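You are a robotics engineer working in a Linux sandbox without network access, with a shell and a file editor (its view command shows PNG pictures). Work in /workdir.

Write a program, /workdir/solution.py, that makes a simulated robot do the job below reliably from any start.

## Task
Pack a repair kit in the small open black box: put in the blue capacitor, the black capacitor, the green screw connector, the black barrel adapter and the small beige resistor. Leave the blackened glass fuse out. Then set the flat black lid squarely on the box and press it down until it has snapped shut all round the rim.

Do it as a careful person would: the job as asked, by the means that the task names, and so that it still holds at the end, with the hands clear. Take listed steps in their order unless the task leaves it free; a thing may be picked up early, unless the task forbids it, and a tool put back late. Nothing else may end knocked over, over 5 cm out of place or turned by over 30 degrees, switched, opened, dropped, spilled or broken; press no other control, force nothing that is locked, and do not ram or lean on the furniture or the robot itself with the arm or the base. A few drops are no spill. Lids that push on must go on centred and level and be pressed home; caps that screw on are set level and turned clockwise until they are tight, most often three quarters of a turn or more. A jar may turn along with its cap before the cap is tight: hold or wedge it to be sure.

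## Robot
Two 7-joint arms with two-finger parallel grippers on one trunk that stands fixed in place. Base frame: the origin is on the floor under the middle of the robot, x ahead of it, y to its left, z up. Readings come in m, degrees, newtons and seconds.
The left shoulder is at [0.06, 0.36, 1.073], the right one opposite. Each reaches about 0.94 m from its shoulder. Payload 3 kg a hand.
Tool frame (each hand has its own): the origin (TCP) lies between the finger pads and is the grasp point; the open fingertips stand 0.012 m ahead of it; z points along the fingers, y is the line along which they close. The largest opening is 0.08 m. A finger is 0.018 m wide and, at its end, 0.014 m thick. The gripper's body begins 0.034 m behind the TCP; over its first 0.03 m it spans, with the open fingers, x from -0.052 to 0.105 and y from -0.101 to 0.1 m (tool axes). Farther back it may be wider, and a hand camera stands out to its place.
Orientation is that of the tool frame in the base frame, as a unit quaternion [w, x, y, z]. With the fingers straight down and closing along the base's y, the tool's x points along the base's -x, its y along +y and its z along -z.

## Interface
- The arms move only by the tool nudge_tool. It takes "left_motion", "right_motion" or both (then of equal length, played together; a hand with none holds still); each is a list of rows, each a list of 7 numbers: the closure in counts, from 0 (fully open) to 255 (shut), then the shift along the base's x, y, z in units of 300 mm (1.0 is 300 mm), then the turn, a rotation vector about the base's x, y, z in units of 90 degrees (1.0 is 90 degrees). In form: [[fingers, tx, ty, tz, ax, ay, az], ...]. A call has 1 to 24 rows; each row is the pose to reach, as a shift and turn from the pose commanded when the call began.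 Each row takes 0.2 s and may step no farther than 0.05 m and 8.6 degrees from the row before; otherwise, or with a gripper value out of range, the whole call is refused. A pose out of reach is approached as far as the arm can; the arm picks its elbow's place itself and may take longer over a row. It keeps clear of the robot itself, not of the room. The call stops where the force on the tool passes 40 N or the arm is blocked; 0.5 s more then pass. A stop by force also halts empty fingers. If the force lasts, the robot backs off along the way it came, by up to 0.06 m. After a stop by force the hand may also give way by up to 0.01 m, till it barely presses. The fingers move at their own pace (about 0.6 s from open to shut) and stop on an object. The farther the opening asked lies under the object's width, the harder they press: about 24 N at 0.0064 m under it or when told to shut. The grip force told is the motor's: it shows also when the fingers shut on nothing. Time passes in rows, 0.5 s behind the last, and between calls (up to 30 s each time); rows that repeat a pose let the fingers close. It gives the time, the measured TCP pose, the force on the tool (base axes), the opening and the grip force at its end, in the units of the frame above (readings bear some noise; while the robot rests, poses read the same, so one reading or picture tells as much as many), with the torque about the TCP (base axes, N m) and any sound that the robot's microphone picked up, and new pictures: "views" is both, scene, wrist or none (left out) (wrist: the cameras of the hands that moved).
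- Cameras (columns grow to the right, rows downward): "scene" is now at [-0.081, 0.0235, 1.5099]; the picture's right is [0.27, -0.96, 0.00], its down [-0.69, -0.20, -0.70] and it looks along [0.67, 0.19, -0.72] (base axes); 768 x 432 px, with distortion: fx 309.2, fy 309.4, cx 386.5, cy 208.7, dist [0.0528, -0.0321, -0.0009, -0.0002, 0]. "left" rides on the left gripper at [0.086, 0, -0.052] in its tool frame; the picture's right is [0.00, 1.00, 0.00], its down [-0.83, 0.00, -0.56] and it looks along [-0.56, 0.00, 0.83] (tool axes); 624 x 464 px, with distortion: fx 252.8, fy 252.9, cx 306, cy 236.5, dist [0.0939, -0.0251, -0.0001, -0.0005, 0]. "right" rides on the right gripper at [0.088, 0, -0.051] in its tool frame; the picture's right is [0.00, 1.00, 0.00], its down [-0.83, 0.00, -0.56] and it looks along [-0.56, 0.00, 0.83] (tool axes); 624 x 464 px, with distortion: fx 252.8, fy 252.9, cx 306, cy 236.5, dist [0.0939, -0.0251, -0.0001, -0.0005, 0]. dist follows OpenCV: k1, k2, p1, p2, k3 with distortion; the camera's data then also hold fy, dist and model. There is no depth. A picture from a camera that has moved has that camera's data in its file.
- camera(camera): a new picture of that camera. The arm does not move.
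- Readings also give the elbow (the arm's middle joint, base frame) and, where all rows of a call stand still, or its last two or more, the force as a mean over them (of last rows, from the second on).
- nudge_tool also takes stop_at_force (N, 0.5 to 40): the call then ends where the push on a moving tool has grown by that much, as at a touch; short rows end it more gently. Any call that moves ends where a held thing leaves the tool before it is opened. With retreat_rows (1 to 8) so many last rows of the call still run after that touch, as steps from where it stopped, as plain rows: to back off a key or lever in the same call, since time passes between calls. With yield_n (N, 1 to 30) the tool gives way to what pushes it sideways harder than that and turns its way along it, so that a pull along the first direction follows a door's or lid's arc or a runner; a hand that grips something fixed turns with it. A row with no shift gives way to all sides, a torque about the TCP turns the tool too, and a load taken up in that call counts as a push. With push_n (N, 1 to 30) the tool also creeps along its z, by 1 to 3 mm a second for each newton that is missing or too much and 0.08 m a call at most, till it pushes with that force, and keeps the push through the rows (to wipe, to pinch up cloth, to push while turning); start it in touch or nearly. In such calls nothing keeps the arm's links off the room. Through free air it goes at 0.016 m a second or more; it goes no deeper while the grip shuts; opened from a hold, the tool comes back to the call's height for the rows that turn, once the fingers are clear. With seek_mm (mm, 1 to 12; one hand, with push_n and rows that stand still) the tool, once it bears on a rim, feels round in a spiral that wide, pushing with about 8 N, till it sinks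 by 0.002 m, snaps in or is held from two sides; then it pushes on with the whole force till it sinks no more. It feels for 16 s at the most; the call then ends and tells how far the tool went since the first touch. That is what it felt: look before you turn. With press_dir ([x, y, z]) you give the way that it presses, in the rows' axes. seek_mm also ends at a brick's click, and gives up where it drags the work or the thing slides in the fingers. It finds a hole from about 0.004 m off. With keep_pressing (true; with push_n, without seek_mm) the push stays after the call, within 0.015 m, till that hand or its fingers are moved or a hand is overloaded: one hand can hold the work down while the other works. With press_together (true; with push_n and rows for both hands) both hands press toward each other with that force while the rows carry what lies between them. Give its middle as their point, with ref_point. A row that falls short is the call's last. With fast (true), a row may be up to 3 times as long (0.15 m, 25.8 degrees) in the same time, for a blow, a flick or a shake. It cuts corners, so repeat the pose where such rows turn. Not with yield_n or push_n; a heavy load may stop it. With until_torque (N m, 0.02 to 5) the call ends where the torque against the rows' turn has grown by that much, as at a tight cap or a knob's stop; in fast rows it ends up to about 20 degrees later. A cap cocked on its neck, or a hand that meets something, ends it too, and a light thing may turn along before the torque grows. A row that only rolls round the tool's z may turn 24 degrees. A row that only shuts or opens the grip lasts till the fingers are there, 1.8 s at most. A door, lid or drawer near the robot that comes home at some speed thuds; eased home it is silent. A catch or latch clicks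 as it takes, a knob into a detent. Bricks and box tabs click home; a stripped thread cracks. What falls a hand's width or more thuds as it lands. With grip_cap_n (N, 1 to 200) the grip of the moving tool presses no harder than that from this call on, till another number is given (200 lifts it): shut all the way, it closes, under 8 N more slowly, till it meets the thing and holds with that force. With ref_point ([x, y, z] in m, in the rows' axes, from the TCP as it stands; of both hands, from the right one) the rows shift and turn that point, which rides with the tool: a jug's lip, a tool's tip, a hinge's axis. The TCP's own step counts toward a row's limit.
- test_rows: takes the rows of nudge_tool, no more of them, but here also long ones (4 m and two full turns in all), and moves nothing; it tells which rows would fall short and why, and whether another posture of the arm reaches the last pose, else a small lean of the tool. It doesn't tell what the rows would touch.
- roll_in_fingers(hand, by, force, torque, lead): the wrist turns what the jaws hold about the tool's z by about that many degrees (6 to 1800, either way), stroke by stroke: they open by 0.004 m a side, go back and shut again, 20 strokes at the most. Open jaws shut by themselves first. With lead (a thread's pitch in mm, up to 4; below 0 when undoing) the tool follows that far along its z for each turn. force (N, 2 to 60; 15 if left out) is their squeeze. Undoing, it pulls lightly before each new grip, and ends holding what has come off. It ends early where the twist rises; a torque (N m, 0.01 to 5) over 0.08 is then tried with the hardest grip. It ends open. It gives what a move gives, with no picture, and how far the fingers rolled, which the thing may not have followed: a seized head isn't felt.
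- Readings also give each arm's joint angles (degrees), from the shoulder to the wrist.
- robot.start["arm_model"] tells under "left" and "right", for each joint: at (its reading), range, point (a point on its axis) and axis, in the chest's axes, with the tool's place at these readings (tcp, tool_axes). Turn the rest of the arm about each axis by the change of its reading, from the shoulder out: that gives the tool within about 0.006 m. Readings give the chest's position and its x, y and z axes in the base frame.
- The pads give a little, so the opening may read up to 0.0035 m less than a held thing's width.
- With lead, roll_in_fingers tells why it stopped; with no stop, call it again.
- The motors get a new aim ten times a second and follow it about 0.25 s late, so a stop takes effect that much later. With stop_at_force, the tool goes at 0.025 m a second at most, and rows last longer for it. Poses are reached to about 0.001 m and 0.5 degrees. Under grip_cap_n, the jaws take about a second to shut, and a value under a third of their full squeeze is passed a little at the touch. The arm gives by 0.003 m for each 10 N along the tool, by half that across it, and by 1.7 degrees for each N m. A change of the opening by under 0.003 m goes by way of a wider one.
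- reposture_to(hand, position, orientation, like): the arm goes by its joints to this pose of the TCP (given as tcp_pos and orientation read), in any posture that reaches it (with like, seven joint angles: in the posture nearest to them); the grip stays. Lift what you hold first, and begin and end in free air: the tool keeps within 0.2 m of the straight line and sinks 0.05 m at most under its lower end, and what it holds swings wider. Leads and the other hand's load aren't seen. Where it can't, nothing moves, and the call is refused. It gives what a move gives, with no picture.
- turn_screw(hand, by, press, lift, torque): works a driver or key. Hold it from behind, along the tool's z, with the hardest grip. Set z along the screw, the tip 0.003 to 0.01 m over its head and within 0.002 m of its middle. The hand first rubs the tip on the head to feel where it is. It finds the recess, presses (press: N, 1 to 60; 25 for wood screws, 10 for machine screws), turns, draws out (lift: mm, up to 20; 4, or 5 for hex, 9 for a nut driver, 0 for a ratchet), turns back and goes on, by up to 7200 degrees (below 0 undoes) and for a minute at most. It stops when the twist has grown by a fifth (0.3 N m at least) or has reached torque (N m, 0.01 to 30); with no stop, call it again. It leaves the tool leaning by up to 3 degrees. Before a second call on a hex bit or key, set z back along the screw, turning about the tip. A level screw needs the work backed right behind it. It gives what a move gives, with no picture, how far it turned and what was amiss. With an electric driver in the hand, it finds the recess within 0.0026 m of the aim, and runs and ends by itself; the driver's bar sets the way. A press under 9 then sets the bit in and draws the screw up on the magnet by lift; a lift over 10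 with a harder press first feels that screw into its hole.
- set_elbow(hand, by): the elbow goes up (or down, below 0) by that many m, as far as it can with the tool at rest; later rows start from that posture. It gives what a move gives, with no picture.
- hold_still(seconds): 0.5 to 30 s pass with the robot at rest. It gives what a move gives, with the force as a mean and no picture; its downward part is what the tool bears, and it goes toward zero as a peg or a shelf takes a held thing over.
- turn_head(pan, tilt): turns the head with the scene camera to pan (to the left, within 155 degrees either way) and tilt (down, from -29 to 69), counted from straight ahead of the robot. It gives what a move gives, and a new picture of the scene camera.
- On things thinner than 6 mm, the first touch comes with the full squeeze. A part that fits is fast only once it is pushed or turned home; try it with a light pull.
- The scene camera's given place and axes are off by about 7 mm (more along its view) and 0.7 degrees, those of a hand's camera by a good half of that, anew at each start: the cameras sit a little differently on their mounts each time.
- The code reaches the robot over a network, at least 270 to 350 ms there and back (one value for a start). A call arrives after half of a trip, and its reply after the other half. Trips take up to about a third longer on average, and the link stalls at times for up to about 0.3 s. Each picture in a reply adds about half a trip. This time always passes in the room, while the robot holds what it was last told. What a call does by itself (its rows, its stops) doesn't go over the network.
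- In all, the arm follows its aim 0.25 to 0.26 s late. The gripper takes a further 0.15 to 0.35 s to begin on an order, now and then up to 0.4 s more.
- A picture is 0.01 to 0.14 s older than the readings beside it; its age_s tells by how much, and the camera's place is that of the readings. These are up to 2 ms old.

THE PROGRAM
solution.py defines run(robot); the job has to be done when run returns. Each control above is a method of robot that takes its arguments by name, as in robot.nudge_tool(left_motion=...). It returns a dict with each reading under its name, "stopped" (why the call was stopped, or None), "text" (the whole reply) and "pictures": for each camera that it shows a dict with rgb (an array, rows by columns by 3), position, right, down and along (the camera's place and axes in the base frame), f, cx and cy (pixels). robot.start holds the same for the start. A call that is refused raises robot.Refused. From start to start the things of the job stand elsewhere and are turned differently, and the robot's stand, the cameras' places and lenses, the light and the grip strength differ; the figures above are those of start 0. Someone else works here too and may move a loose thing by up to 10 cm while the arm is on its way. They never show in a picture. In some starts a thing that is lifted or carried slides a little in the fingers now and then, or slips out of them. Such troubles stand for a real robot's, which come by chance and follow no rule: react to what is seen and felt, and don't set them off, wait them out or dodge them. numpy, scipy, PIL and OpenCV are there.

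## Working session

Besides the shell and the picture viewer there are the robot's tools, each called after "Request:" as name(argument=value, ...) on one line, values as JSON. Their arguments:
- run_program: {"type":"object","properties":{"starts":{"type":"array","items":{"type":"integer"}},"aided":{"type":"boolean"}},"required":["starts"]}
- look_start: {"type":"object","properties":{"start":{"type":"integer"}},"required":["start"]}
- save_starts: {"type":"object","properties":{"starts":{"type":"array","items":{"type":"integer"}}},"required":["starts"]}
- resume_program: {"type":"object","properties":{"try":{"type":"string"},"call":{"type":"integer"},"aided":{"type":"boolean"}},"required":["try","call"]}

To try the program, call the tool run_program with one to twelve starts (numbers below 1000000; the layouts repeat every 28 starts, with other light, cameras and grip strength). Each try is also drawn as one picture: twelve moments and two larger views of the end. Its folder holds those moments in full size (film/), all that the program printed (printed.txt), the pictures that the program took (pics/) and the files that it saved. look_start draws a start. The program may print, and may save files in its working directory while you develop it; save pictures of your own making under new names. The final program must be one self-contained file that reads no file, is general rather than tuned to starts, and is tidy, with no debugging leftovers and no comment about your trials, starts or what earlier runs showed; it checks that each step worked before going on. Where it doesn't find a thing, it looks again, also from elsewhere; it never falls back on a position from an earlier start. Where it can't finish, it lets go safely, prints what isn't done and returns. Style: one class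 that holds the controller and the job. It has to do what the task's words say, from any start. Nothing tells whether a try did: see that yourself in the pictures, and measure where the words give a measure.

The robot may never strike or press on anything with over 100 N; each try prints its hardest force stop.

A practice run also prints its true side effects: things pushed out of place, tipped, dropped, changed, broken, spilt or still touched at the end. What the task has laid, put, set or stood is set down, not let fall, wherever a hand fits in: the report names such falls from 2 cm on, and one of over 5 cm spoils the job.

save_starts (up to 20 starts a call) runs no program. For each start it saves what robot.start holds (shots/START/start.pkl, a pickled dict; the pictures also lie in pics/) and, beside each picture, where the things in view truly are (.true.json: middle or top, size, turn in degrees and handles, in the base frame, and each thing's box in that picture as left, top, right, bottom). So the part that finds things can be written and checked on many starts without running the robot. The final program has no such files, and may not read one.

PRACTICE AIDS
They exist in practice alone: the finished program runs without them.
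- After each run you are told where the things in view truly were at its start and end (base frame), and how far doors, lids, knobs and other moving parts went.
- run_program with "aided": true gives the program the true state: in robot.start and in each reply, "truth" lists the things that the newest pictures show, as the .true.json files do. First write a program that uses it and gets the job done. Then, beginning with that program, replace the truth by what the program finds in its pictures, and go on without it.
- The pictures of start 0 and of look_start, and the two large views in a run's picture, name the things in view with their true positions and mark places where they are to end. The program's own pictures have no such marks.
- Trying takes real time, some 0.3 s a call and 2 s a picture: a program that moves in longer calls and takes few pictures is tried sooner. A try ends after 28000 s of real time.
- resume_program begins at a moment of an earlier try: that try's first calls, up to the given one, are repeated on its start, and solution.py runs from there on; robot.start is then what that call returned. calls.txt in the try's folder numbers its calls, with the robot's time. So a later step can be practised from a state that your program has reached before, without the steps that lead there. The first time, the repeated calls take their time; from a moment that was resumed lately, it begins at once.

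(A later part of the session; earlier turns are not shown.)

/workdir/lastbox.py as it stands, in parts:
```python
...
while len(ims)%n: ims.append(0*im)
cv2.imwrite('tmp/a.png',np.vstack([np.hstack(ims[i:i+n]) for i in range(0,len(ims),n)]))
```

View /workdir/runs/033_start101/film.png

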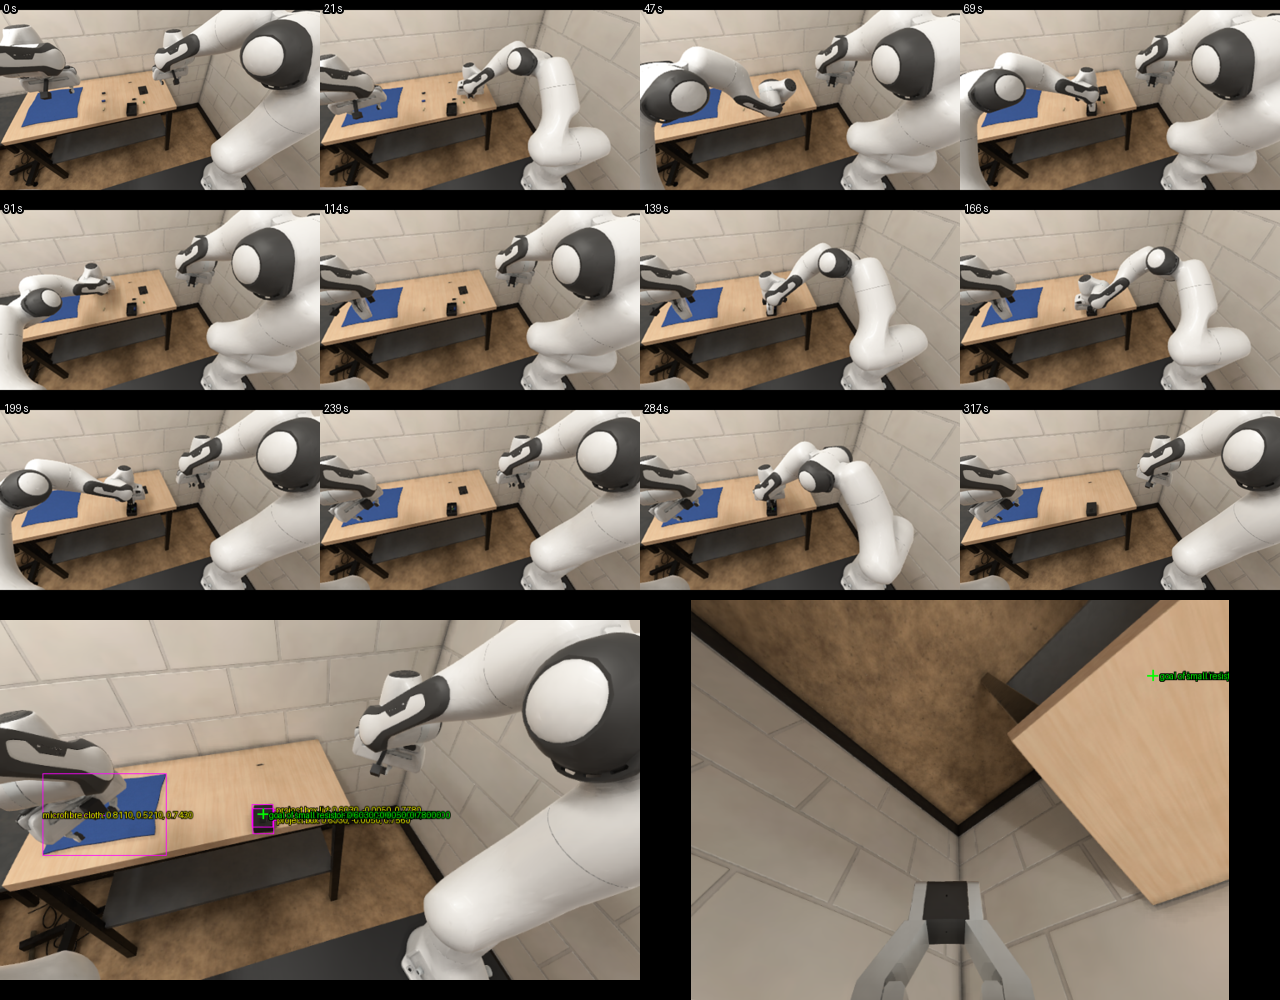

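```bash
cd /workdir && ls runs/033_start101 runs/033_start101/pics | head -120 && cat runs/033_start101/calls.txt | cut -c1-200 | sed -n 1,150p
```

```text
runs/033_start101:
calls.txt
film
film.png
pics
printed.txt
solution.py

runs/033_start101/pics:
000_left.json
000_left.png
000_right.json
000_right.png
000_scene.json
000_scene.png
004_right.json
004_right.png
006_right.json
006_right.png
009_right.json
009_right.png
020_left.json
020_left.png
022_left.json
022_left.png
025_left.json
025_left.png
027_left.json
027_left.png
030_left.json
030_left.png
037_left.json
037_left.png
046_left.json
046_left.png
048_left.json
048_left.png
055_left.json
055_left.png
065_right.json
065_right.png
068_right.json
068_right.png
074_right.json
074_right.png
080_right.json
080_right.png
083_right.json
083_right.png
089_right.json
089_right.png
098_left.json
098_left.png
102_left.json
102_left.png
108_left.json
108_left.png
113_left.json
113_left.png
116_left.json
116_left.png
118_left.json
118_left.png
120_left.json
120_left.png
122_left.json
122_left.png
125_left.json
125_left.png
127_left.json
127_left.png
129_left.json
129_left.png
133_right.json
133_right.png
135_right.json
135_right.png
137_right.json
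137_right.png
140_right.json
140_right.png
142_right.json
142_right.png
144_right.json
144_right.png
147_right.json
147_right.png
154_right.json
154_right.png
157_right.json
157_right.png
1 2.9 s nudge_tool
2 7.5 s nudge_tool
3 7.8 s camera
4 10.0 s nudge_tool
5 10.3 s camera
6 14.2 s nudge_tool
7 14.5 s camera
8 20.4 s nudge_tool
9 21.9 s nudge_tool
10 22.9 s nudge_tool
11 25.3 s nudge_tool
12 30.4 s nudge_tool
13 34.0 s nudge_tool
14 39.1 s nudge_tool
15 39.4 s camera
16 41.6 s nudge_tool
17 41.9 s camera
18 46.9 s nudge_tool
19 47.2 s camera
20 50.9 s nudge_tool
21 51.2 s camera
22 56.0 s nudge_tool
23 56.3 s camera
24 60.9 s nudge_tool
25 62.3 s nudge_tool
26 64.0 s nudge_tool
27 68.8 s nudge_tool
28 69.1 s camera
29 70.7 s nudge_tool
30 73.7 s nudge_tool
31 75.5 s nudge_tool
32 77.2 s nudge_tool
33 78.8 s nudge_tool
34 82.0 s nudge_tool
35 82.3 s camera
36 86.1 s nudge_tool
37 86.4 s camera
38 90.8 s nudge_tool
39 92.2 s nudge_tool
40 94.0 s nudge_tool
41 99.6 s nudge_tool
42 100.0 s camera
43 103.4 s nudge_tool
44 105.4 s nudge_tool
45 106.8 s nudge_tool
46 108.4 s nudge_tool
47 109.8 s nudge_tool
48 114.2 s nudge_tool
49 118.2 s nudge_tool
50 118.5 s camera
51 123.3 s nudge_tool
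52 123.6 s camera
53 128.0 s nudge_tool
54 129.4 s nudge_tool
55 131.3 s nudge_tool
56 135.2 s nudge_tool
57 135.5 s camera
58 138.9 s nudge_tool
59 140.4 s nudge_tool
60 141.8 s nudge_tool
61 144.6 s nudge_tool
62 144.9 s camera
63 149.3 s nudge_tool
64 149.6 s camera
65 153.9 s nudge_tool
66 155.2 s nudge_tool
67 157.3 s nudge_tool
68 160.5 s nudge_tool
69 160.8 s camera
70 164.6 s nudge_tool
71 166.0 s nudge_tool
72 167.4 s nudge_tool
73 168.8 s nudge_tool
74 173.3 s nudge_tool
75 176.9 s nudge_tool
76 177.2 s camera
77 183.7 s reposture_to
78 186.9 s nudge_tool
79 187.2 s camera
80 191.6 s nudge_tool
81 193.0 s nudge_tool
82 195.1 s nudge_tool
83 199.2 s nudge_tool
84 199.5 s camera
85 203.5 s nudge_tool
86 204.9 s nudge_tool
87 206.3 s nudge_tool
88 209.0 s nudge_tool
89 209.3 s camera
90 211.6 s nudge_tool
91 211.9 s camera
92 214.7 s nudge_tool
93 214.9 s camera
94 217.9 s nudge_tool
95 218.2 s camera
96 220.7 s nudge_tool
97 221.1 s camera
98 224.9 s nudge_tool
99 225.2 s camera
100 228.8 s nudge_tool
101 229.1 s camera
102 233.3 s nudge_tool
103 233.7 s camera
104 238.9 s nudge_tool
105 243.8 s nudge_tool
106 244.1 s camera
107 246.7 s nudge_tool
108 247.0 s camera
109 250.6 s nudge_tool
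110 251.1 s camera
111 254.6 s nudge_tool
112 254.9 s camera
113 258.9 s nudge_tool
114 259.2 s camera
115 262.4 s nudge_tool
116 262.7 s camera
117 268.6 s nudge_tool
118 268.9 s camera
119 272.8 s nudge_tool
120 275.1 s nudge_tool
121 276.1 s nudge_tool
122 277.6 s nudge_tool
123 279.2 s nudge_tool
124 280.2 s nudge_tool
125 280.5 s camera
126 284.3 s nudge_tool
127 284.6 s camera
128 286.8 s nudge_tool
129 287.8 s nudge_tool
130 291.2 s nudge_tool
131 294.6 s nudge_tool
132 296.0 s nudge_tool
133 297.2 s nudge_tool
134 298.7 s nudge_tool
135 299.8 s nudge_tool
136 303.3 s nudge_tool
137 304.5 s nudge_tool
138 305.8 s nudge_tool
139 306.8 s nudge_tool
140 310.4 s nudge_tool
141 311.9 s nudge_tool
142 316.5 s nudge_tool
```

```bash
cd /workdir && cat > m2.py <<'E'
import sys,glob,cv2,numpy as np,os
run=sys.argv[1]; ids=sys.argv[2:]
fs=sorted(glob.glob(f'{run}/pics/*_*.png'))
if ids: fs=[f for f in fs if os.path.basename(f).split('_')[0].lstrip('0') in ids]
ims=[]
for f in fs:
    im=cv2.imread(f)
    if im.shape[1]!=624: continue
    c=im[136:336,206:406]
    c=cv2.resize(c,None,fx=2,fy=2,interpolation=cv2.INTER_CUBIC)
    c=(255*(c/255.)**0.6).astype(np.uint8)
    cv2.putText(c,os.path.basename(f),(3,14),0,0.5,(0,0,255),1)
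    ims.append(c)
n=4
while len(ims)%n: ims.append(np.zeros_like(ims[0]))
cv2.imwrite('tmp/a.png',np.vstack([np.hstack(ims[i:i+n]) for i in range(0,len(ims),n)]))
E
python3 m2.py runs/033_start101 113 116 118 120 122 125 127 129 133 135 137 140; ls runs/033_start107/pics/*.png | xargs -n1 basename | tr '\n' ' '
```

```text
000_left.png 000_right.png 000_scene.png 004_right.png 006_right.png 009_right.png 020_left.png 022_left.png 025_left.png 028_left.png 032_left.png 034_left.png 037_left.png 050_left.png 053_left.png 056_left.png 064_left.png 074_left.png 076_left.png 083_left.png 092_left.png 095_left.png 101_left.png 107_left.png 109_left.png 115_left.png 121_left.png 127_left.png 131_left.png 140_left.png 143_left.png 145_left.png 151_left.png 156_left.png 164_left.png 167_left.png 172_left.png 179_left.png 184_left.png 189_left.png 199_left.png 201_left.png 204_left.png 209_left.png 215_left.png 219_left.png 224_left.png 236_left.png 239_left.png 241_left.png 247_left.png 254_left.png 257_right.png 259_right.png 267_right.png 269_right.png 
```

View /workdir/tmp/a.png

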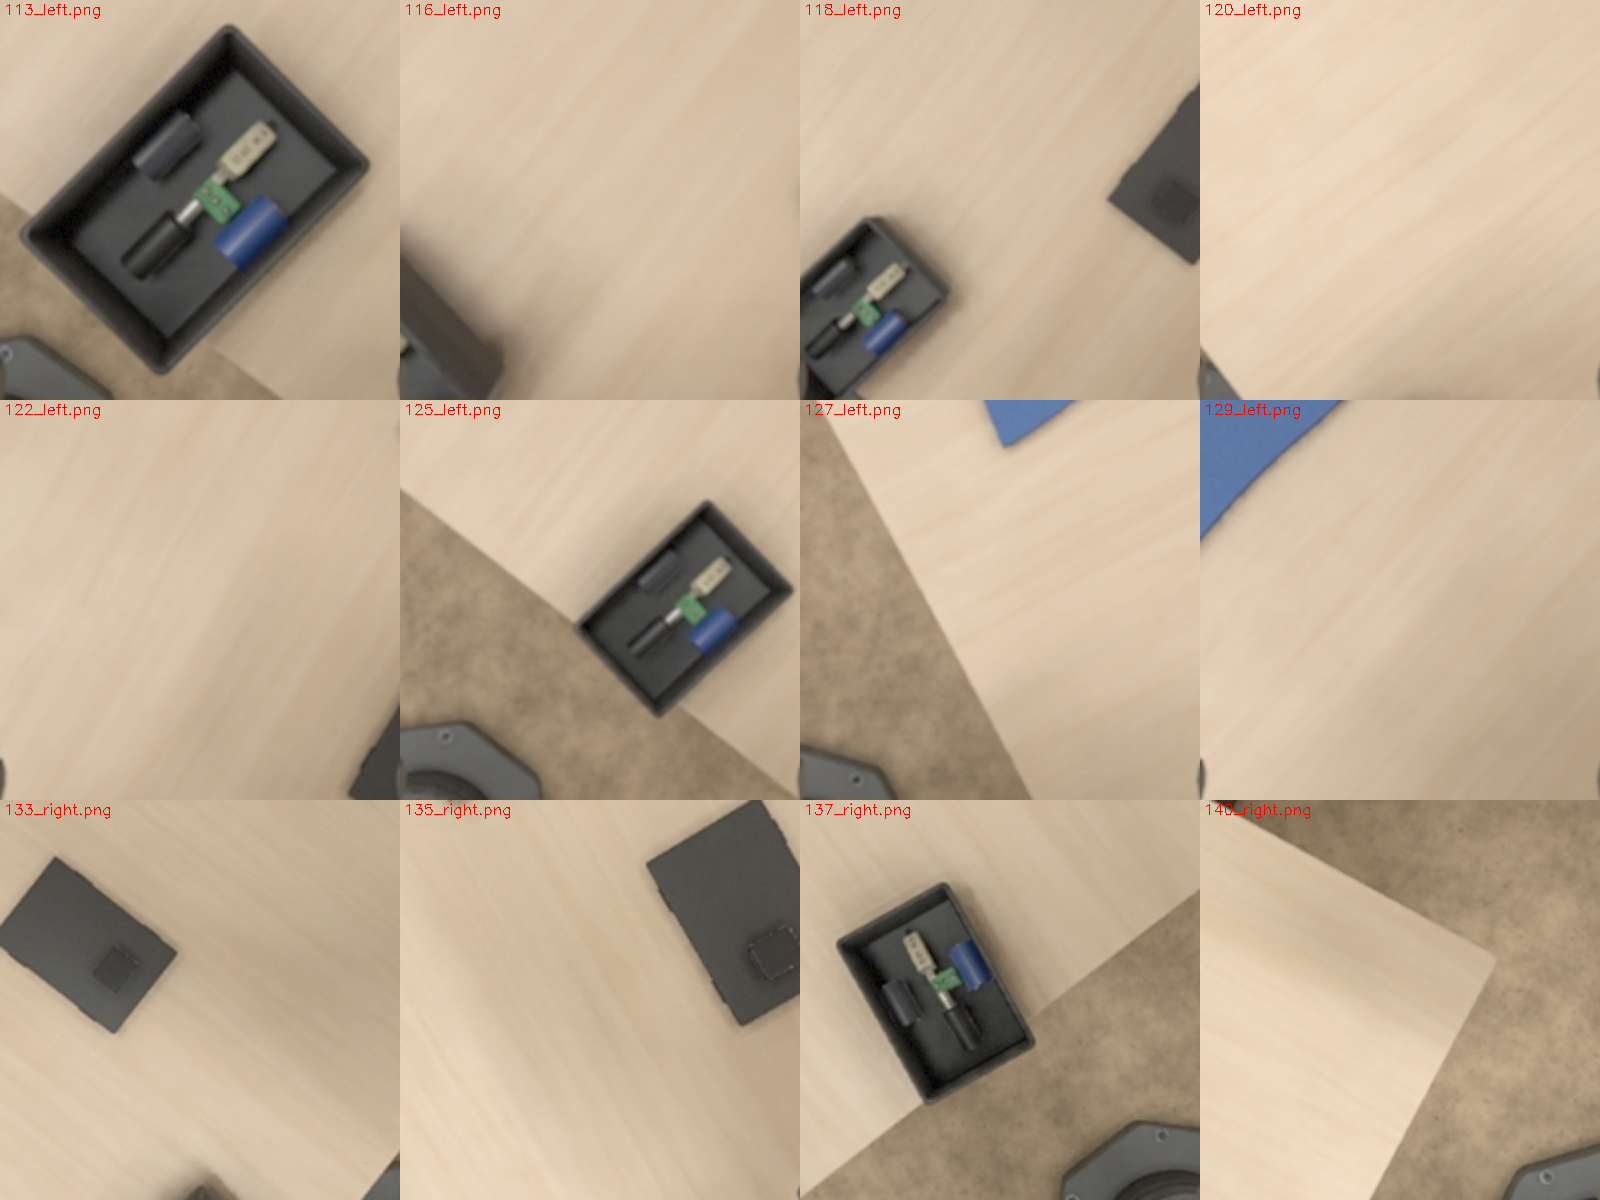

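```bash
cd /workdir && cat > m3.py <<'E'
import sys,glob,cv2,numpy as np,os
run=sys.argv[1]; ids=sys.argv[2:]
fs=sorted(glob.glob(f'{run}/pics/*_*.png'))
if ids: fs=[f for f in fs if os.path.basename(f).split('_')[0].lstrip('0') in ids]
ims=[]
for f in fs:
    im=cv2.imread(f)
    if im.shape[1]!=624: continue
    c=im[40:440,106:506].copy()
    c=(255*(c/255.)**0.6).astype(np.uint8)
    cv2.putText(c,os.path.basename(f),(3,14),0,0.5,(0,0,255),1)
    ims.append(c)
n=5
while len(ims)%n: ims.append(np.zeros_like(ims[0]))
cv2.imwrite('tmp/a.png',np.vstack([np.hstack(ims[i:i+n]) for i in range(0,len(ims),n)]))
E
python3 m3.py runs/033_start107 28 32 34 37 50 53 56 64 74 76 83 92 95 101 107 109 115 121 143 167 201 239
```

```text
(no output)
```

View /workdir/tmp/a.png

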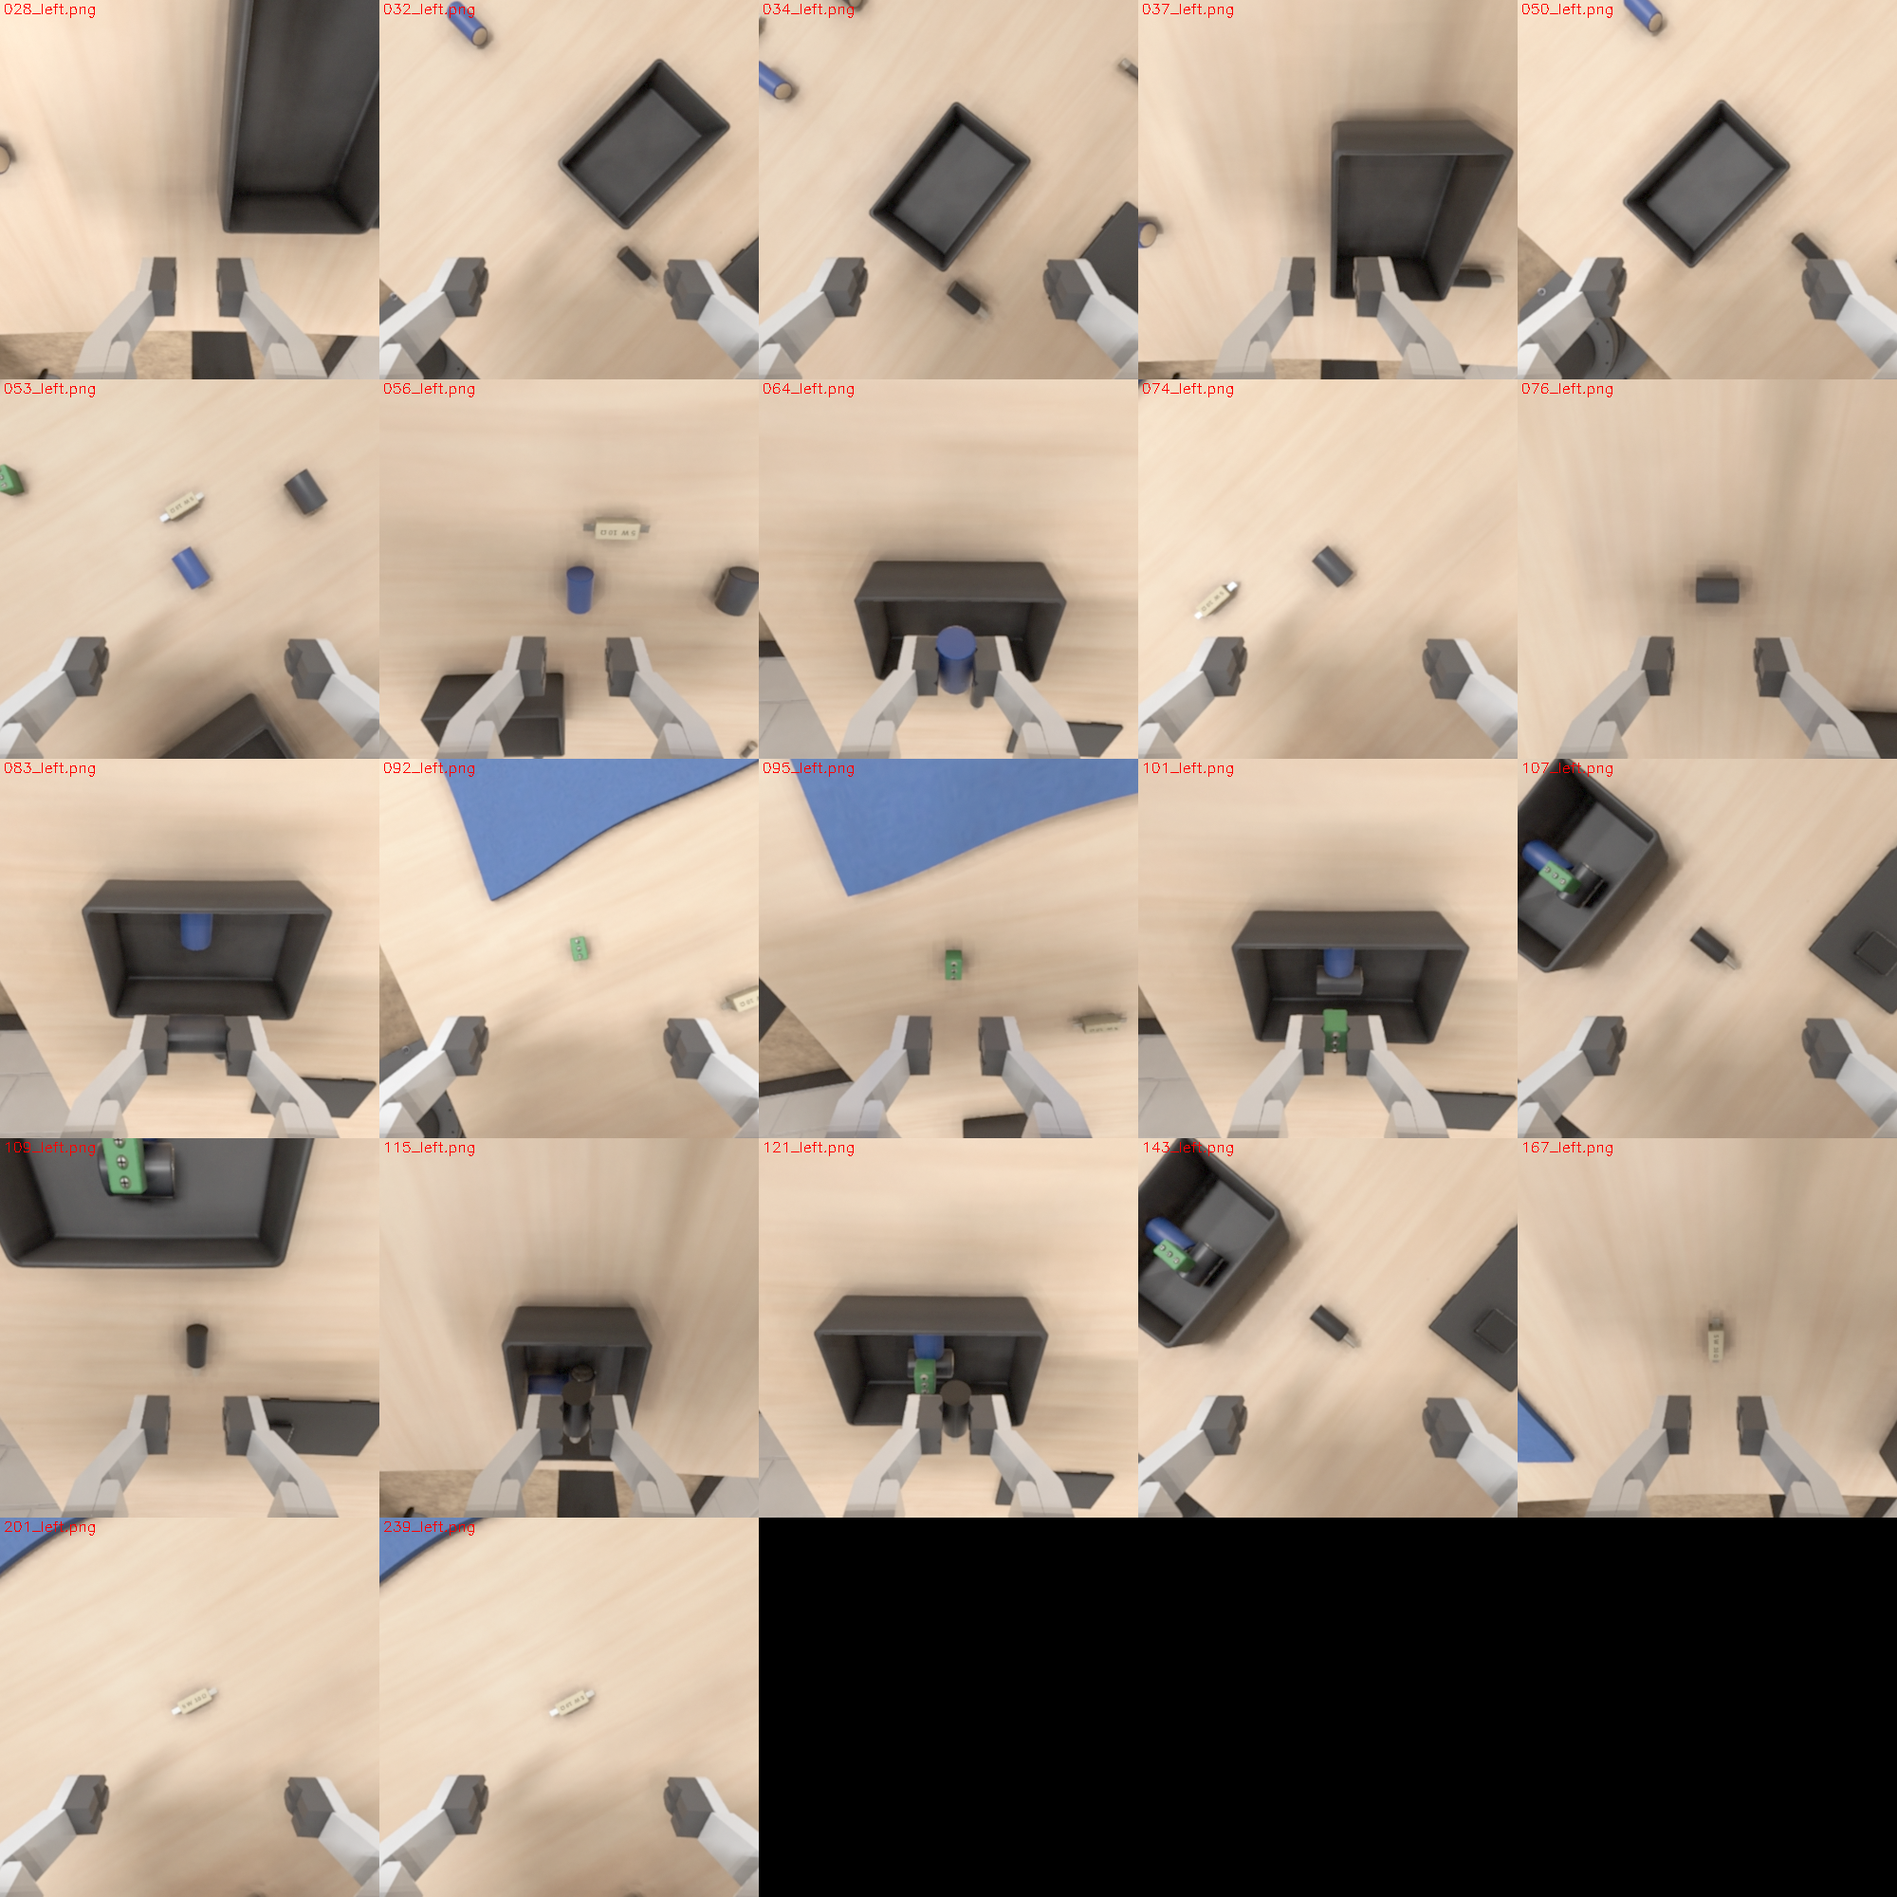

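```bash
cd /workdir && cp solution.py tmp/sol_033.py && cp -r src src_033 && cat cov.py | head -40; cat mk.sh; cat ed.py; cat dev.py; ls runs/033_start100/film; cat > ends.py <<'E'
import sys,glob,cv2,numpy as np,os
ims=[]
for run in sys.argv[1:]:
    fs=sorted(glob.glob(f'{run}/film/*.png'))
    im=cv2.imread(f'{run}/film.png')[620:980,0:640]
    cv2.putText(im,os.path.basename(run),(3,14),0,0.5,(0,0,255),1)
    ims.append(im)
n=3
while len(ims)%n: ims.append(np.zeros_like(ims[0]))
cv2.imwrite('tmp/a.png',np.vstack([np.hstack(ims[i:i+n]) for i in range(0,len(ims),n)]))
E
python3 ends.py runs/033_start100 runs/033_start102 runs/033_start106
```

```text
from off import *
k=mkp(pickle.load(open('shots/11/start.pkl','rb')))
for name in ('box','lid','resistor','blue capacitor'):
  print(name)
  for x in (0.84,0.86,0.88,0.90,0.92,0.94,0.96):
    row=[]
    for y in (0,0.05,0.1,0.2,0.3):
        ok=0
        for yaw in range(0,180,9):
            k.places={name:np.array([x,y,0.74,yaw])}
            P=np.array([g.pose for g in (k.part_grasps if name in k.PARTS else k.slab_grasps)(name)])
            ok+=any(((s<-0.001)&(t<0)).any() for s,t in (k.strain(a,P) for a in k.arms))
        row.append(ok*5)
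    print('  ',x,row)
  if len(sys.argv)>1: break
print(k.arms[0].shoulder)
#!/bin/bash
cd /workdir; cat src/*.py > solution.py
[ "$1" = dev ] && cat dev.py >> solution.py
python3 -m py_compile solution.py && wc -l solution.py
H,G,S,M,J=['/workdir/src/'+x for x in ('00_head.py','10_geo.py','20_see.py','30_move.py','40_job.py')]
def sub(f,a,b):
    s=open(f).read(); assert s.count(a)==1,(f,a,s.count(a)); open(f,'w').write(s.replace(a,b))
def cut(f,a,b,new):
    s=open(f).read(); assert s.count(a)==1,(f,a,s.count(a)); i=s.index(a); j=s.index(b,i); open(f,'w').write(s[:i]+new+s[j:])


import pickle, time, traceback
TN={'barrel adapter':'barrel adapter','project box':'box','project box lid':'lid','screw connector':'screw connector','small resistor':'resistor','blackened fuse':'fuse'}
class Dev(KitPacker):
    LOG=[]; OUT=[]; t0=time.process_time()
    def say(s,*a): s.OUT.append('%.0f '%s.clock+' '.join(str(np.round(x,4).tolist()) if isinstance(x,(np.ndarray,float,np.floating)) else str(x) for x in a))
    def call(s,control,**k):
        r=super().call(control,**k)
        if control=='camera':
            a=[a for a in s.arms if a.hand==k['camera']][0]; s.truth=r.get('truth')
            p=dict(r['pictures'][a.hand]); p['rgb']=cv2.imencode('.png',p['rgb'])[1]
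            s.LOG.append(pickle.dumps(dict(hand=a.hand,pic=p,truth=s.truth,arms=s.arms,places=s.places,table=s.table,contents=s.contents,clock=s.clock)))
        else:
            h=[l for l in r['text'].split('\n') if 'heard' in l]; hand=k.get('hand') or [x for x in k if 'motion' in x][0][:-7]
            a=[a for a in s.arms if a.hand==hand][0]
            h+=[l[50:190] for l in r['text'].split('\n') if 'out of reach' in l]
            s.J=np.int32(r[hand+'_joint angles']).tolist()
            if control!='nudge_tool': h.append(control)
            if h or r['stopped']: s.say('  call',h,str(r['stopped'])[:40],k.get('stop_at_force'),a.pose,r[hand+'_ft_force'],a.width)
        return r
    def scan(s,view):
        f=super().scan(view); o=[]
        for n,p in f.items():
            c=[t for t in (getattr(s,'truth',None) or []) if TN.get(t['name'])==n or (t['name']=='capacitor' and 'capacitor' in n)]
            if c:
                t=min(c,key=lambda t:np.linalg.norm(t['centre'][:2]-p[:2])); y=t['yaw']+(90 if t['tilt']>60 else 0)
                o.append(n[:5]+':e%.1f,%.1f,%.1f'%(*((p[:2]-t['centre'][:2])*1000),(p[3]-y+90)%180-90))
            else: o.append(n[:5]+':%.0f,%.0f,%.0f'%(p[0]*1000,p[1]*1000,p[3]))
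        s.say('  scan',len(s.LOG)-1,*o,getattr(s,'J','')); return f
    def calibrate(s,arm,views):
        ok=super().calibrate(arm,views); s.say('calib',arm.hand,ok,(arm.eye-arm.given_eye)*1000); return ok
    def feel_table(s,*a):
        t=s.table; super().feel_table(*a); s.say('table',t,s.table)
    def choose_grasp(s,name):
        g=super().choose_grasp(name); s.say('grasp',name,g.arm.hand,g.pose,'skew',g.skew,'open',g.opening,'w',g.width); return g
    def take(s,name):
        a=super().take(name); s.say('took',name,a.width,(a.pose-s.wound(a,a.load.grasp.pose))[:3]*1000); return a
    def choose_slot(s,*a):
        r=super().choose_slot(*a); s.say('slot',r*[1000,1000,1000,1]); return r
    def release(s,arm,opening):
        s.say('release',arm.hand,arm.load and arm.load.name,arm.pose); super().release(arm,opening)
    def measure_lid(s,arm):
        o,ax=arm.load.origin,arm.load.axes; super().measure_lid(arm); s.say('lid in hand',(arm.load.origin-o)*1000,Rotation.from_matrix(arm.load.axes@ax.T).as_rotvec(degrees=True))
    def pose_for(s,arm,place):
        p=super().pose_for(arm,place); s.say('pose_for',place,p); return p
    def fit_fallen_lid(s,view):
        p=super().fit_fallen_lid(view); s.say('fallen',p,[(t['centre'],t['yaw'],t['tilt']) for t in (getattr(s,'truth',None) or []) if 'lid' in t['name']]); return p
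    def recover(s):
        s.say('RECOVER'); super().recover()
def run(robot):
    d=Dev(robot)
    try: d.work()
    except Exception: d.say(traceback.format_exc()); print('CRASH',traceback.format_exc()[-150:])
    print('clock %.0f cpu %.0f pics %d'%(d.clock,time.process_time()-d.t0,len(d.LOG)))
    pickle.dump(d.LOG,open('log.pkl','wb')); open('trace.txt','w').write('\n'.join(d.OUT)+'\n')
00_0s.png
01_20s.png
02_45s.png
03_64s.png
04_84s.png
05_102s.png
06_128s.png
07_154s.png
08_183s.png
09_219s.png
10_264s.png
11_302s.png
```

View /workdir/tmp/a.png

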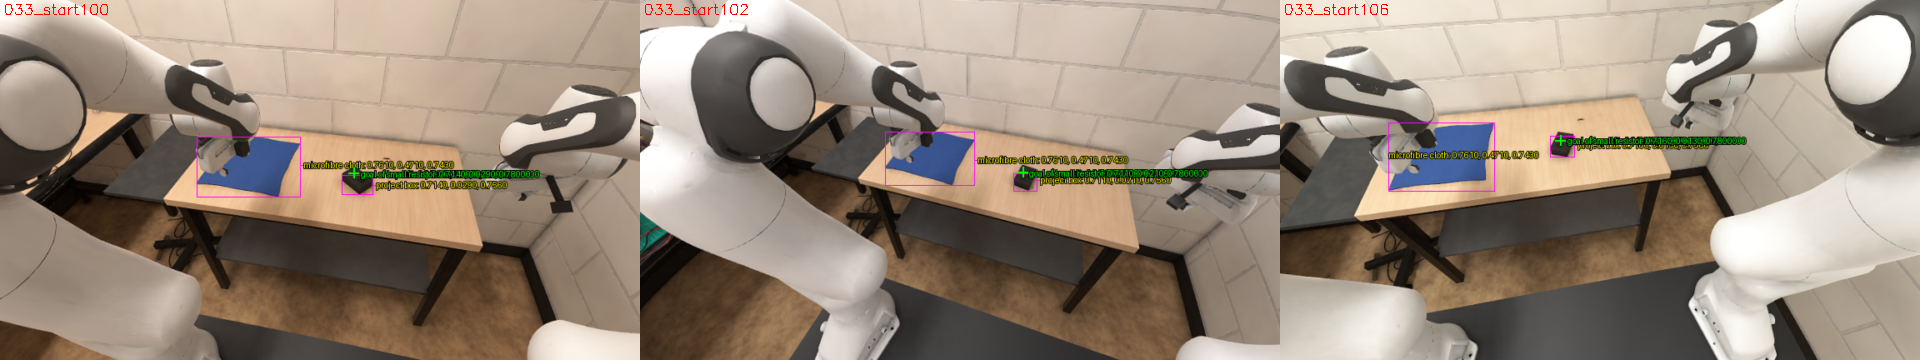

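```bash
cd /workdir && cat > ends.py <<'E'
import sys,glob,cv2,numpy as np,os
ims=[]
for run in sys.argv[1:]:
    f=sorted(glob.glob(f'{run}/film/*.png'))[-1]
    im=cv2.imread(f); big=cv2.imread(f'{run}/film.png')[620:980,0:640].astype(int)
    g=((big[...,1]>220)&(big[...,0]<60)&(big[...,2]<60))
    ys,xs=np.nonzero(g); x=xs.min()+5; y=np.median(ys[xs<xs.min()+3]); s=im.shape[1]/640
    x,y=int(x*s),int(y*s)+5; r=int(32*s)
    c=cv2.resize(im[max(y-r,0):y+r,x-r:x+r],(380,380),interpolation=cv2.INTER_CUBIC)
    c=(255*(c/255.)**0.6).astype(np.uint8)
    cv2.putText(c,os.path.basename(run),(3,14),0,0.5,(0,0,255),1)
    ims.append(c)
n=min(5,len(ims))
while len(ims)%n: ims.append(np.zeros_like(ims[0]))
cv2.imwrite('tmp/a.png',np.vstack([np.hstack(ims[i:i+n]) for i in range(0,len(ims),n)]))
E
python3 ends.py runs/033_start10*; cat off.py | head -30; grep -h "release" runs/02[568]*/trace.txt | awk '{print $4,$5,$6,$7,$8,$9}' | head -5
```

```text
import glob,pickle,time,sys
exec(''.join(open(f).read() for f in sorted(glob.glob('/workdir/src/*.py'))))
TN={'barrel adapter':'barrel adapter','project box':'box','project box lid':'lid','screw connector':'screw connector','small resistor':'resistor','blackened fuse':'fuse'}
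def mkp(S):
    k=KitPacker(Record(start=S)); k.table=0.74; k.A={a.hand:a for a in k.arms}
    return k
def errs(found,truth):
    o={}
    for n,p in found.items():
        c=[t for t in truth if TN.get(t['name'])==n or (t['name']=='capacitor' and 'capacitor' in n)]
        if not c: o[n]=None; continue
        t=min(c,key=lambda t:np.linalg.norm(t['centre'][:2]-p[:2])); y=t['yaw']+(90 if t['tilt']==90 else 0)
        o[n]=np.r_[(p[:2]-t['centre'][:2])*1000,(p[3]-y+90)%180-90]
    return o
def load(d,i):
    "state and view of picture i of a run"
    r=pickle.loads(pickle.load(open(d+'/log.pkl','rb'))[i]) if isinstance(d,str) else pickle.loads(d[i])
    k=KitPacker.__new__(KitPacker); k.arms=r['arms']; k.places=r['places']; k.table=r['table']; k.contents=r['contents']; k.snapped=False
    r['pic']['rgb']=cv2.imdecode(r['pic']['rgb'],1); a=[a for a in k.arms if a.hand==r['hand']][0]
    k.picture=lambda arm:r['pic']
    return k,a,r
box [0.6912, 0.0792, 0.7748, -163.0241, 23.8416,
blue capacitor [0.6856, 0.0262, 0.7583, -163.0917,
black capacitor [0.7183, 0.0362, 0.7638, 16.9085,
screw connector [0.7037, 0.0304, 0.7579, 17.0219,
barrel adapter [0.696, 0.0545, 0.7657, 107.2458,
```

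View /workdir/tmp/a.png

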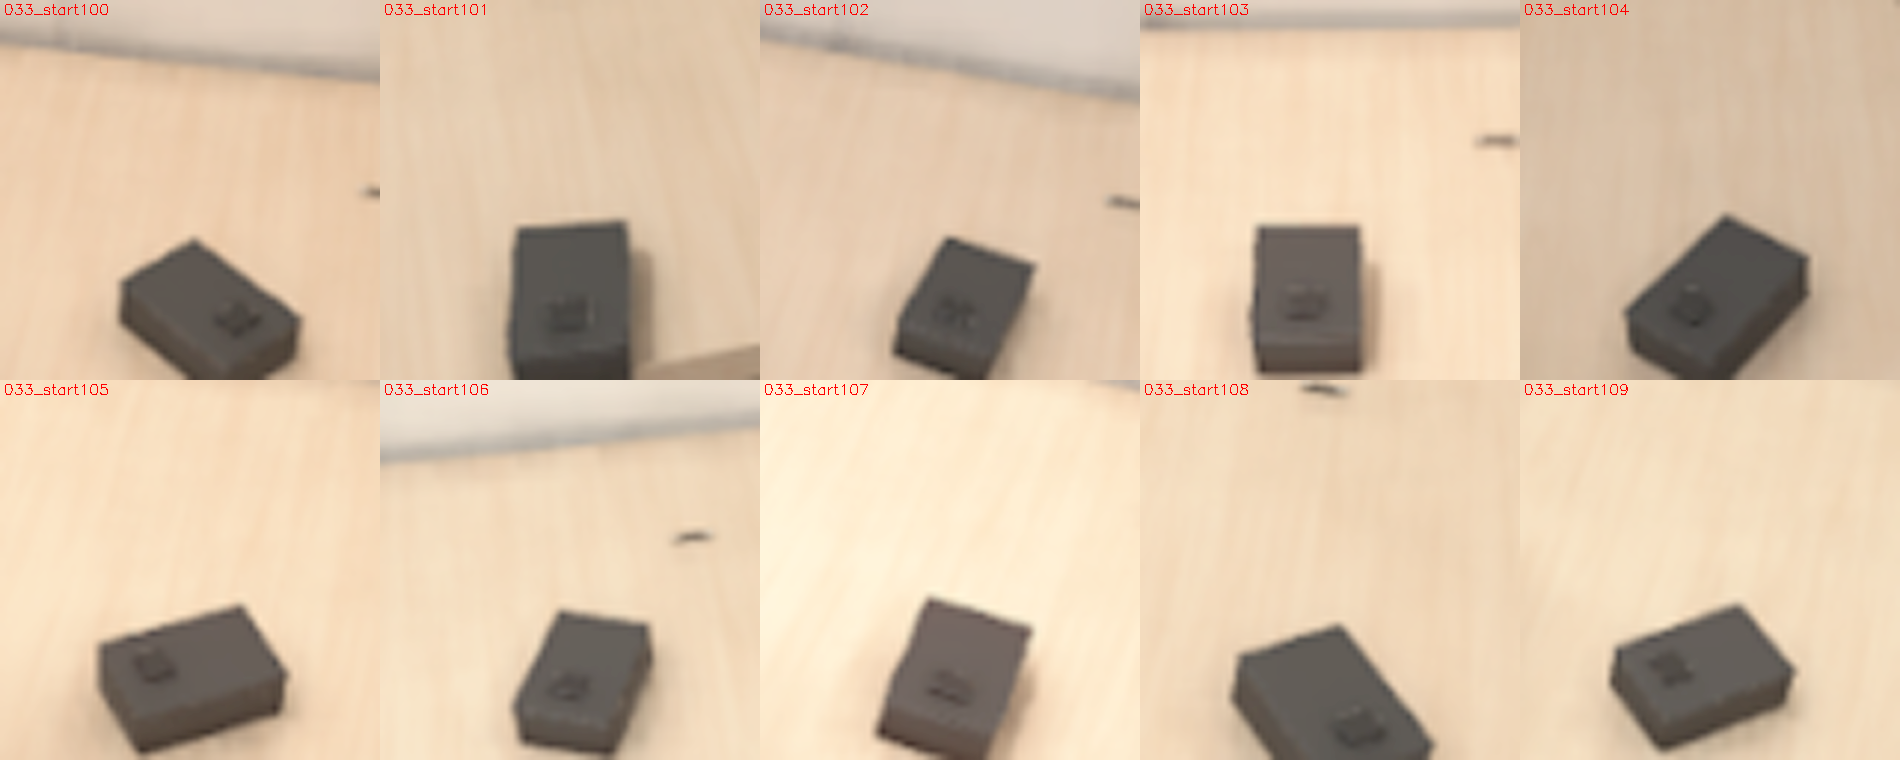

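```bash
cd /workdir && cat > stat1.py <<'E'
import glob,re,ast,collections,numpy as np
D=collections.defaultdict(list)
for f in sorted(glob.glob('runs/02[568]*/trace.txt')):
    slot=None;n=0
    for l in open(f):
        if ' slot ' in l: slot=ast.literal_eval(l.split(' slot ')[1]); n+=1
        m=re.match(r'\d+ release \w+ ([a-z ]+) (\[.*\])',l)
        if m and slot:
            p=ast.literal_eval(m.group(2)); D[m.group(1)].append((round((p[2]-0.74)*1000-slot[2]),n,int(slot[0]),int(slot[1]),int(slot[3]))); slot=None;n=0
for k,v in D.items(): print(k,sorted(v))
E
python3 stat1.py
```

```text
blue capacitor [(-1, 1, -3, 18, 90), (-1, 1, -3, 18, 90), (-1, 1, -3, 18, 90), (-1, 1, -3, 18, 90), (-1, 1, -3, 18, 90), (-1, 1, -3, 18, 270), (0, 1, -3, 14, 270), (0, 1, -3, 18, 90), (0, 1, -3, 18, 90), (0, 1, -3, 18, 90), (0, 1, -3, 18, 90), (0, 1, -3, 18, 90), (0, 1, -3, 18, 90), (0, 1, -3, 18, 90), (0, 1, -3, 18, 90), (0, 1, -3, 18, 90), (0, 1, -3, 18, 90), (0, 1, -3, 18, 90), (0, 1, -3, 18, 90), (0, 1, -3, 18, 90), (0, 1, -3, 18, 90), (0, 1, -3, 18, 90), (0, 1, -3, 18, 90), (0, 1, -3, 18, 90), (0, 1, -3, 18, 90), (0, 1, -3, 18, 270), (0, 1, -3, 18, 270), (0, 1, -3, 18, 270), (1, 1, -3, 18, 270)]
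black capacitor [(-1, 1, -3, -18, 90), (-1, 1, -3, -18, 90), (-1, 1, -3, -18, 90), (-1, 1, -3, -18, 270), (-1, 1, -3, -18, 270), (-1, 1, -3, -18, 270), (0, 1, -3, -18, 90), (0, 1, -3, -18, 90), (0, 1, -3, -18, 90), (0, 1, -3, -18, 90), (0, 1, -3, -18, 90), (0, 1, -3, -18, 90), (0, 1, -3, -18, 270), (0, 1, -3, -18, 270), (0, 1, -3, -18, 270), (0, 1, -3, -18, 270), (0, 1, -3, -18, 270), (0, 1, -3, -18, 270), (0, 1, -3, -18, 270), (0, 1, -3, -18, 270), (0, 1, -3, -16, 270), (1, 1, -3, -18, 270), (1, 1, -3, -18, 270), (1, 1, -3, -18, 270), (1, 1, -3, -14, 270), (2, 1, -3, -18, 90), (2, 1, -3, -16, 270), (2, 1, -3, -16, 270)]
screw connector [(-1, 1, -4, 0, 270), (0, 1, -4, -2, 90), (0, 1, -4, -2, 90), (0, 1, -4, -2, 270), (0, 1, -4, 0, 90), (0, 1, -4, 0, 90), (0, 1, -4, 0, 90), (0, 1, -4, 0, 90), (0, 1, -4, 0, 90), (0, 1, -4, 0, 90), (0, 1, -4, 0, 90), (0, 1, -4, 0, 90), (0, 1, -4, 0, 90), (0, 1, -4, 0, 90), (0, 1, -4, 0, 270), (0, 1, -4, 0, 270), (0, 1, -4, 0, 270), (0, 1, -4, 0, 270), (0, 1, -4, 0, 270), (0, 1, -4, 2, 90), (0, 1, -4, 2, 270), (0, 2, -4, -2, 270), (1, 1, -4, 0, 90), (1, 1, -4, 0, 270), (10, 1, -4, 4, 270), (15, 1, -4, 2, 90), (15, 1, -4, 2, 270), (16, 1, -4, -4, 270), (16, 1, -3, 0, 270)]
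barrel adapter [(-1, 1, 21, 0, 180), (-1, 1, 22, 0, 180), (-1, 1, 22, 0, 180), (-1, 1, 22, 2, 180), (0, 1, 21, 0, 180), (0, 1, 22, 0, 0), (0, 1, 22, 0, 180), (0, 1, 22, 0, 180), (0, 1, 22, 0, 180), (1, 1, 21, 0, 0), (2, 1, 22, 0, 0), (2, 1, 22, 0, 0), (5, 1, 22, 0, 180), (6, 1, 19, 0, 0), (6, 1, 21, 0, 0), (6, 1, 21, 0, 0), (6, 1, 21, 0, 180), (6, 1, 22, 0, 180), (6, 1, 22, 0, 180), (7, 1, 21, 0, 180), (7, 1, 22, 0, 180), (7, 1, 24, 0, 180), (9, 2, 12, 0, 90), (11, 2, 15, 0, 270), (12, 1, 21, 0, 180), (13, 1, 19, 0, 0), (13, 1, 21, 0, 180), (13, 2, 16, 0, 0), (14, 1, 21, 0, 0)]
resistor [(0, 1, -28, 0, 0), (0, 1, -28, 0, 0), (0, 1, -28, 0, 0), (0, 1, -28, 0, 180), (0, 1, -28, 0, 180), (0, 1, -27, 0, 0), (0, 1, -27, 0, 0), (0, 1, -27, 0, 180), (0, 1, -27, 0, 180), (0, 1, -27, 0, 180), (0, 1, -27, 0, 180), (0, 1, -27, 0, 180), (0, 1, -25, 0, 180), (1, 1, -31, 0, 0), (1, 1, -31, 0, 0), (1, 1, -30, 0, 0), (1, 1, -27, 0, 0), (1, 1, -27, 0, 180), (2, 1, -27, 0, 180), (3, 1, -31, 0, 0), (7, 1, -28, 0, 0), (7, 1, -27, 0, 0), (7, 1, -25, 0, 180), (7, 1, -22, 0, 180), (11, 1, -27, 0, 180), (12, 1, -28, 0, 0), (13, 1, -27, 0, 0), (13, 2, -13, 0, 270)]
```

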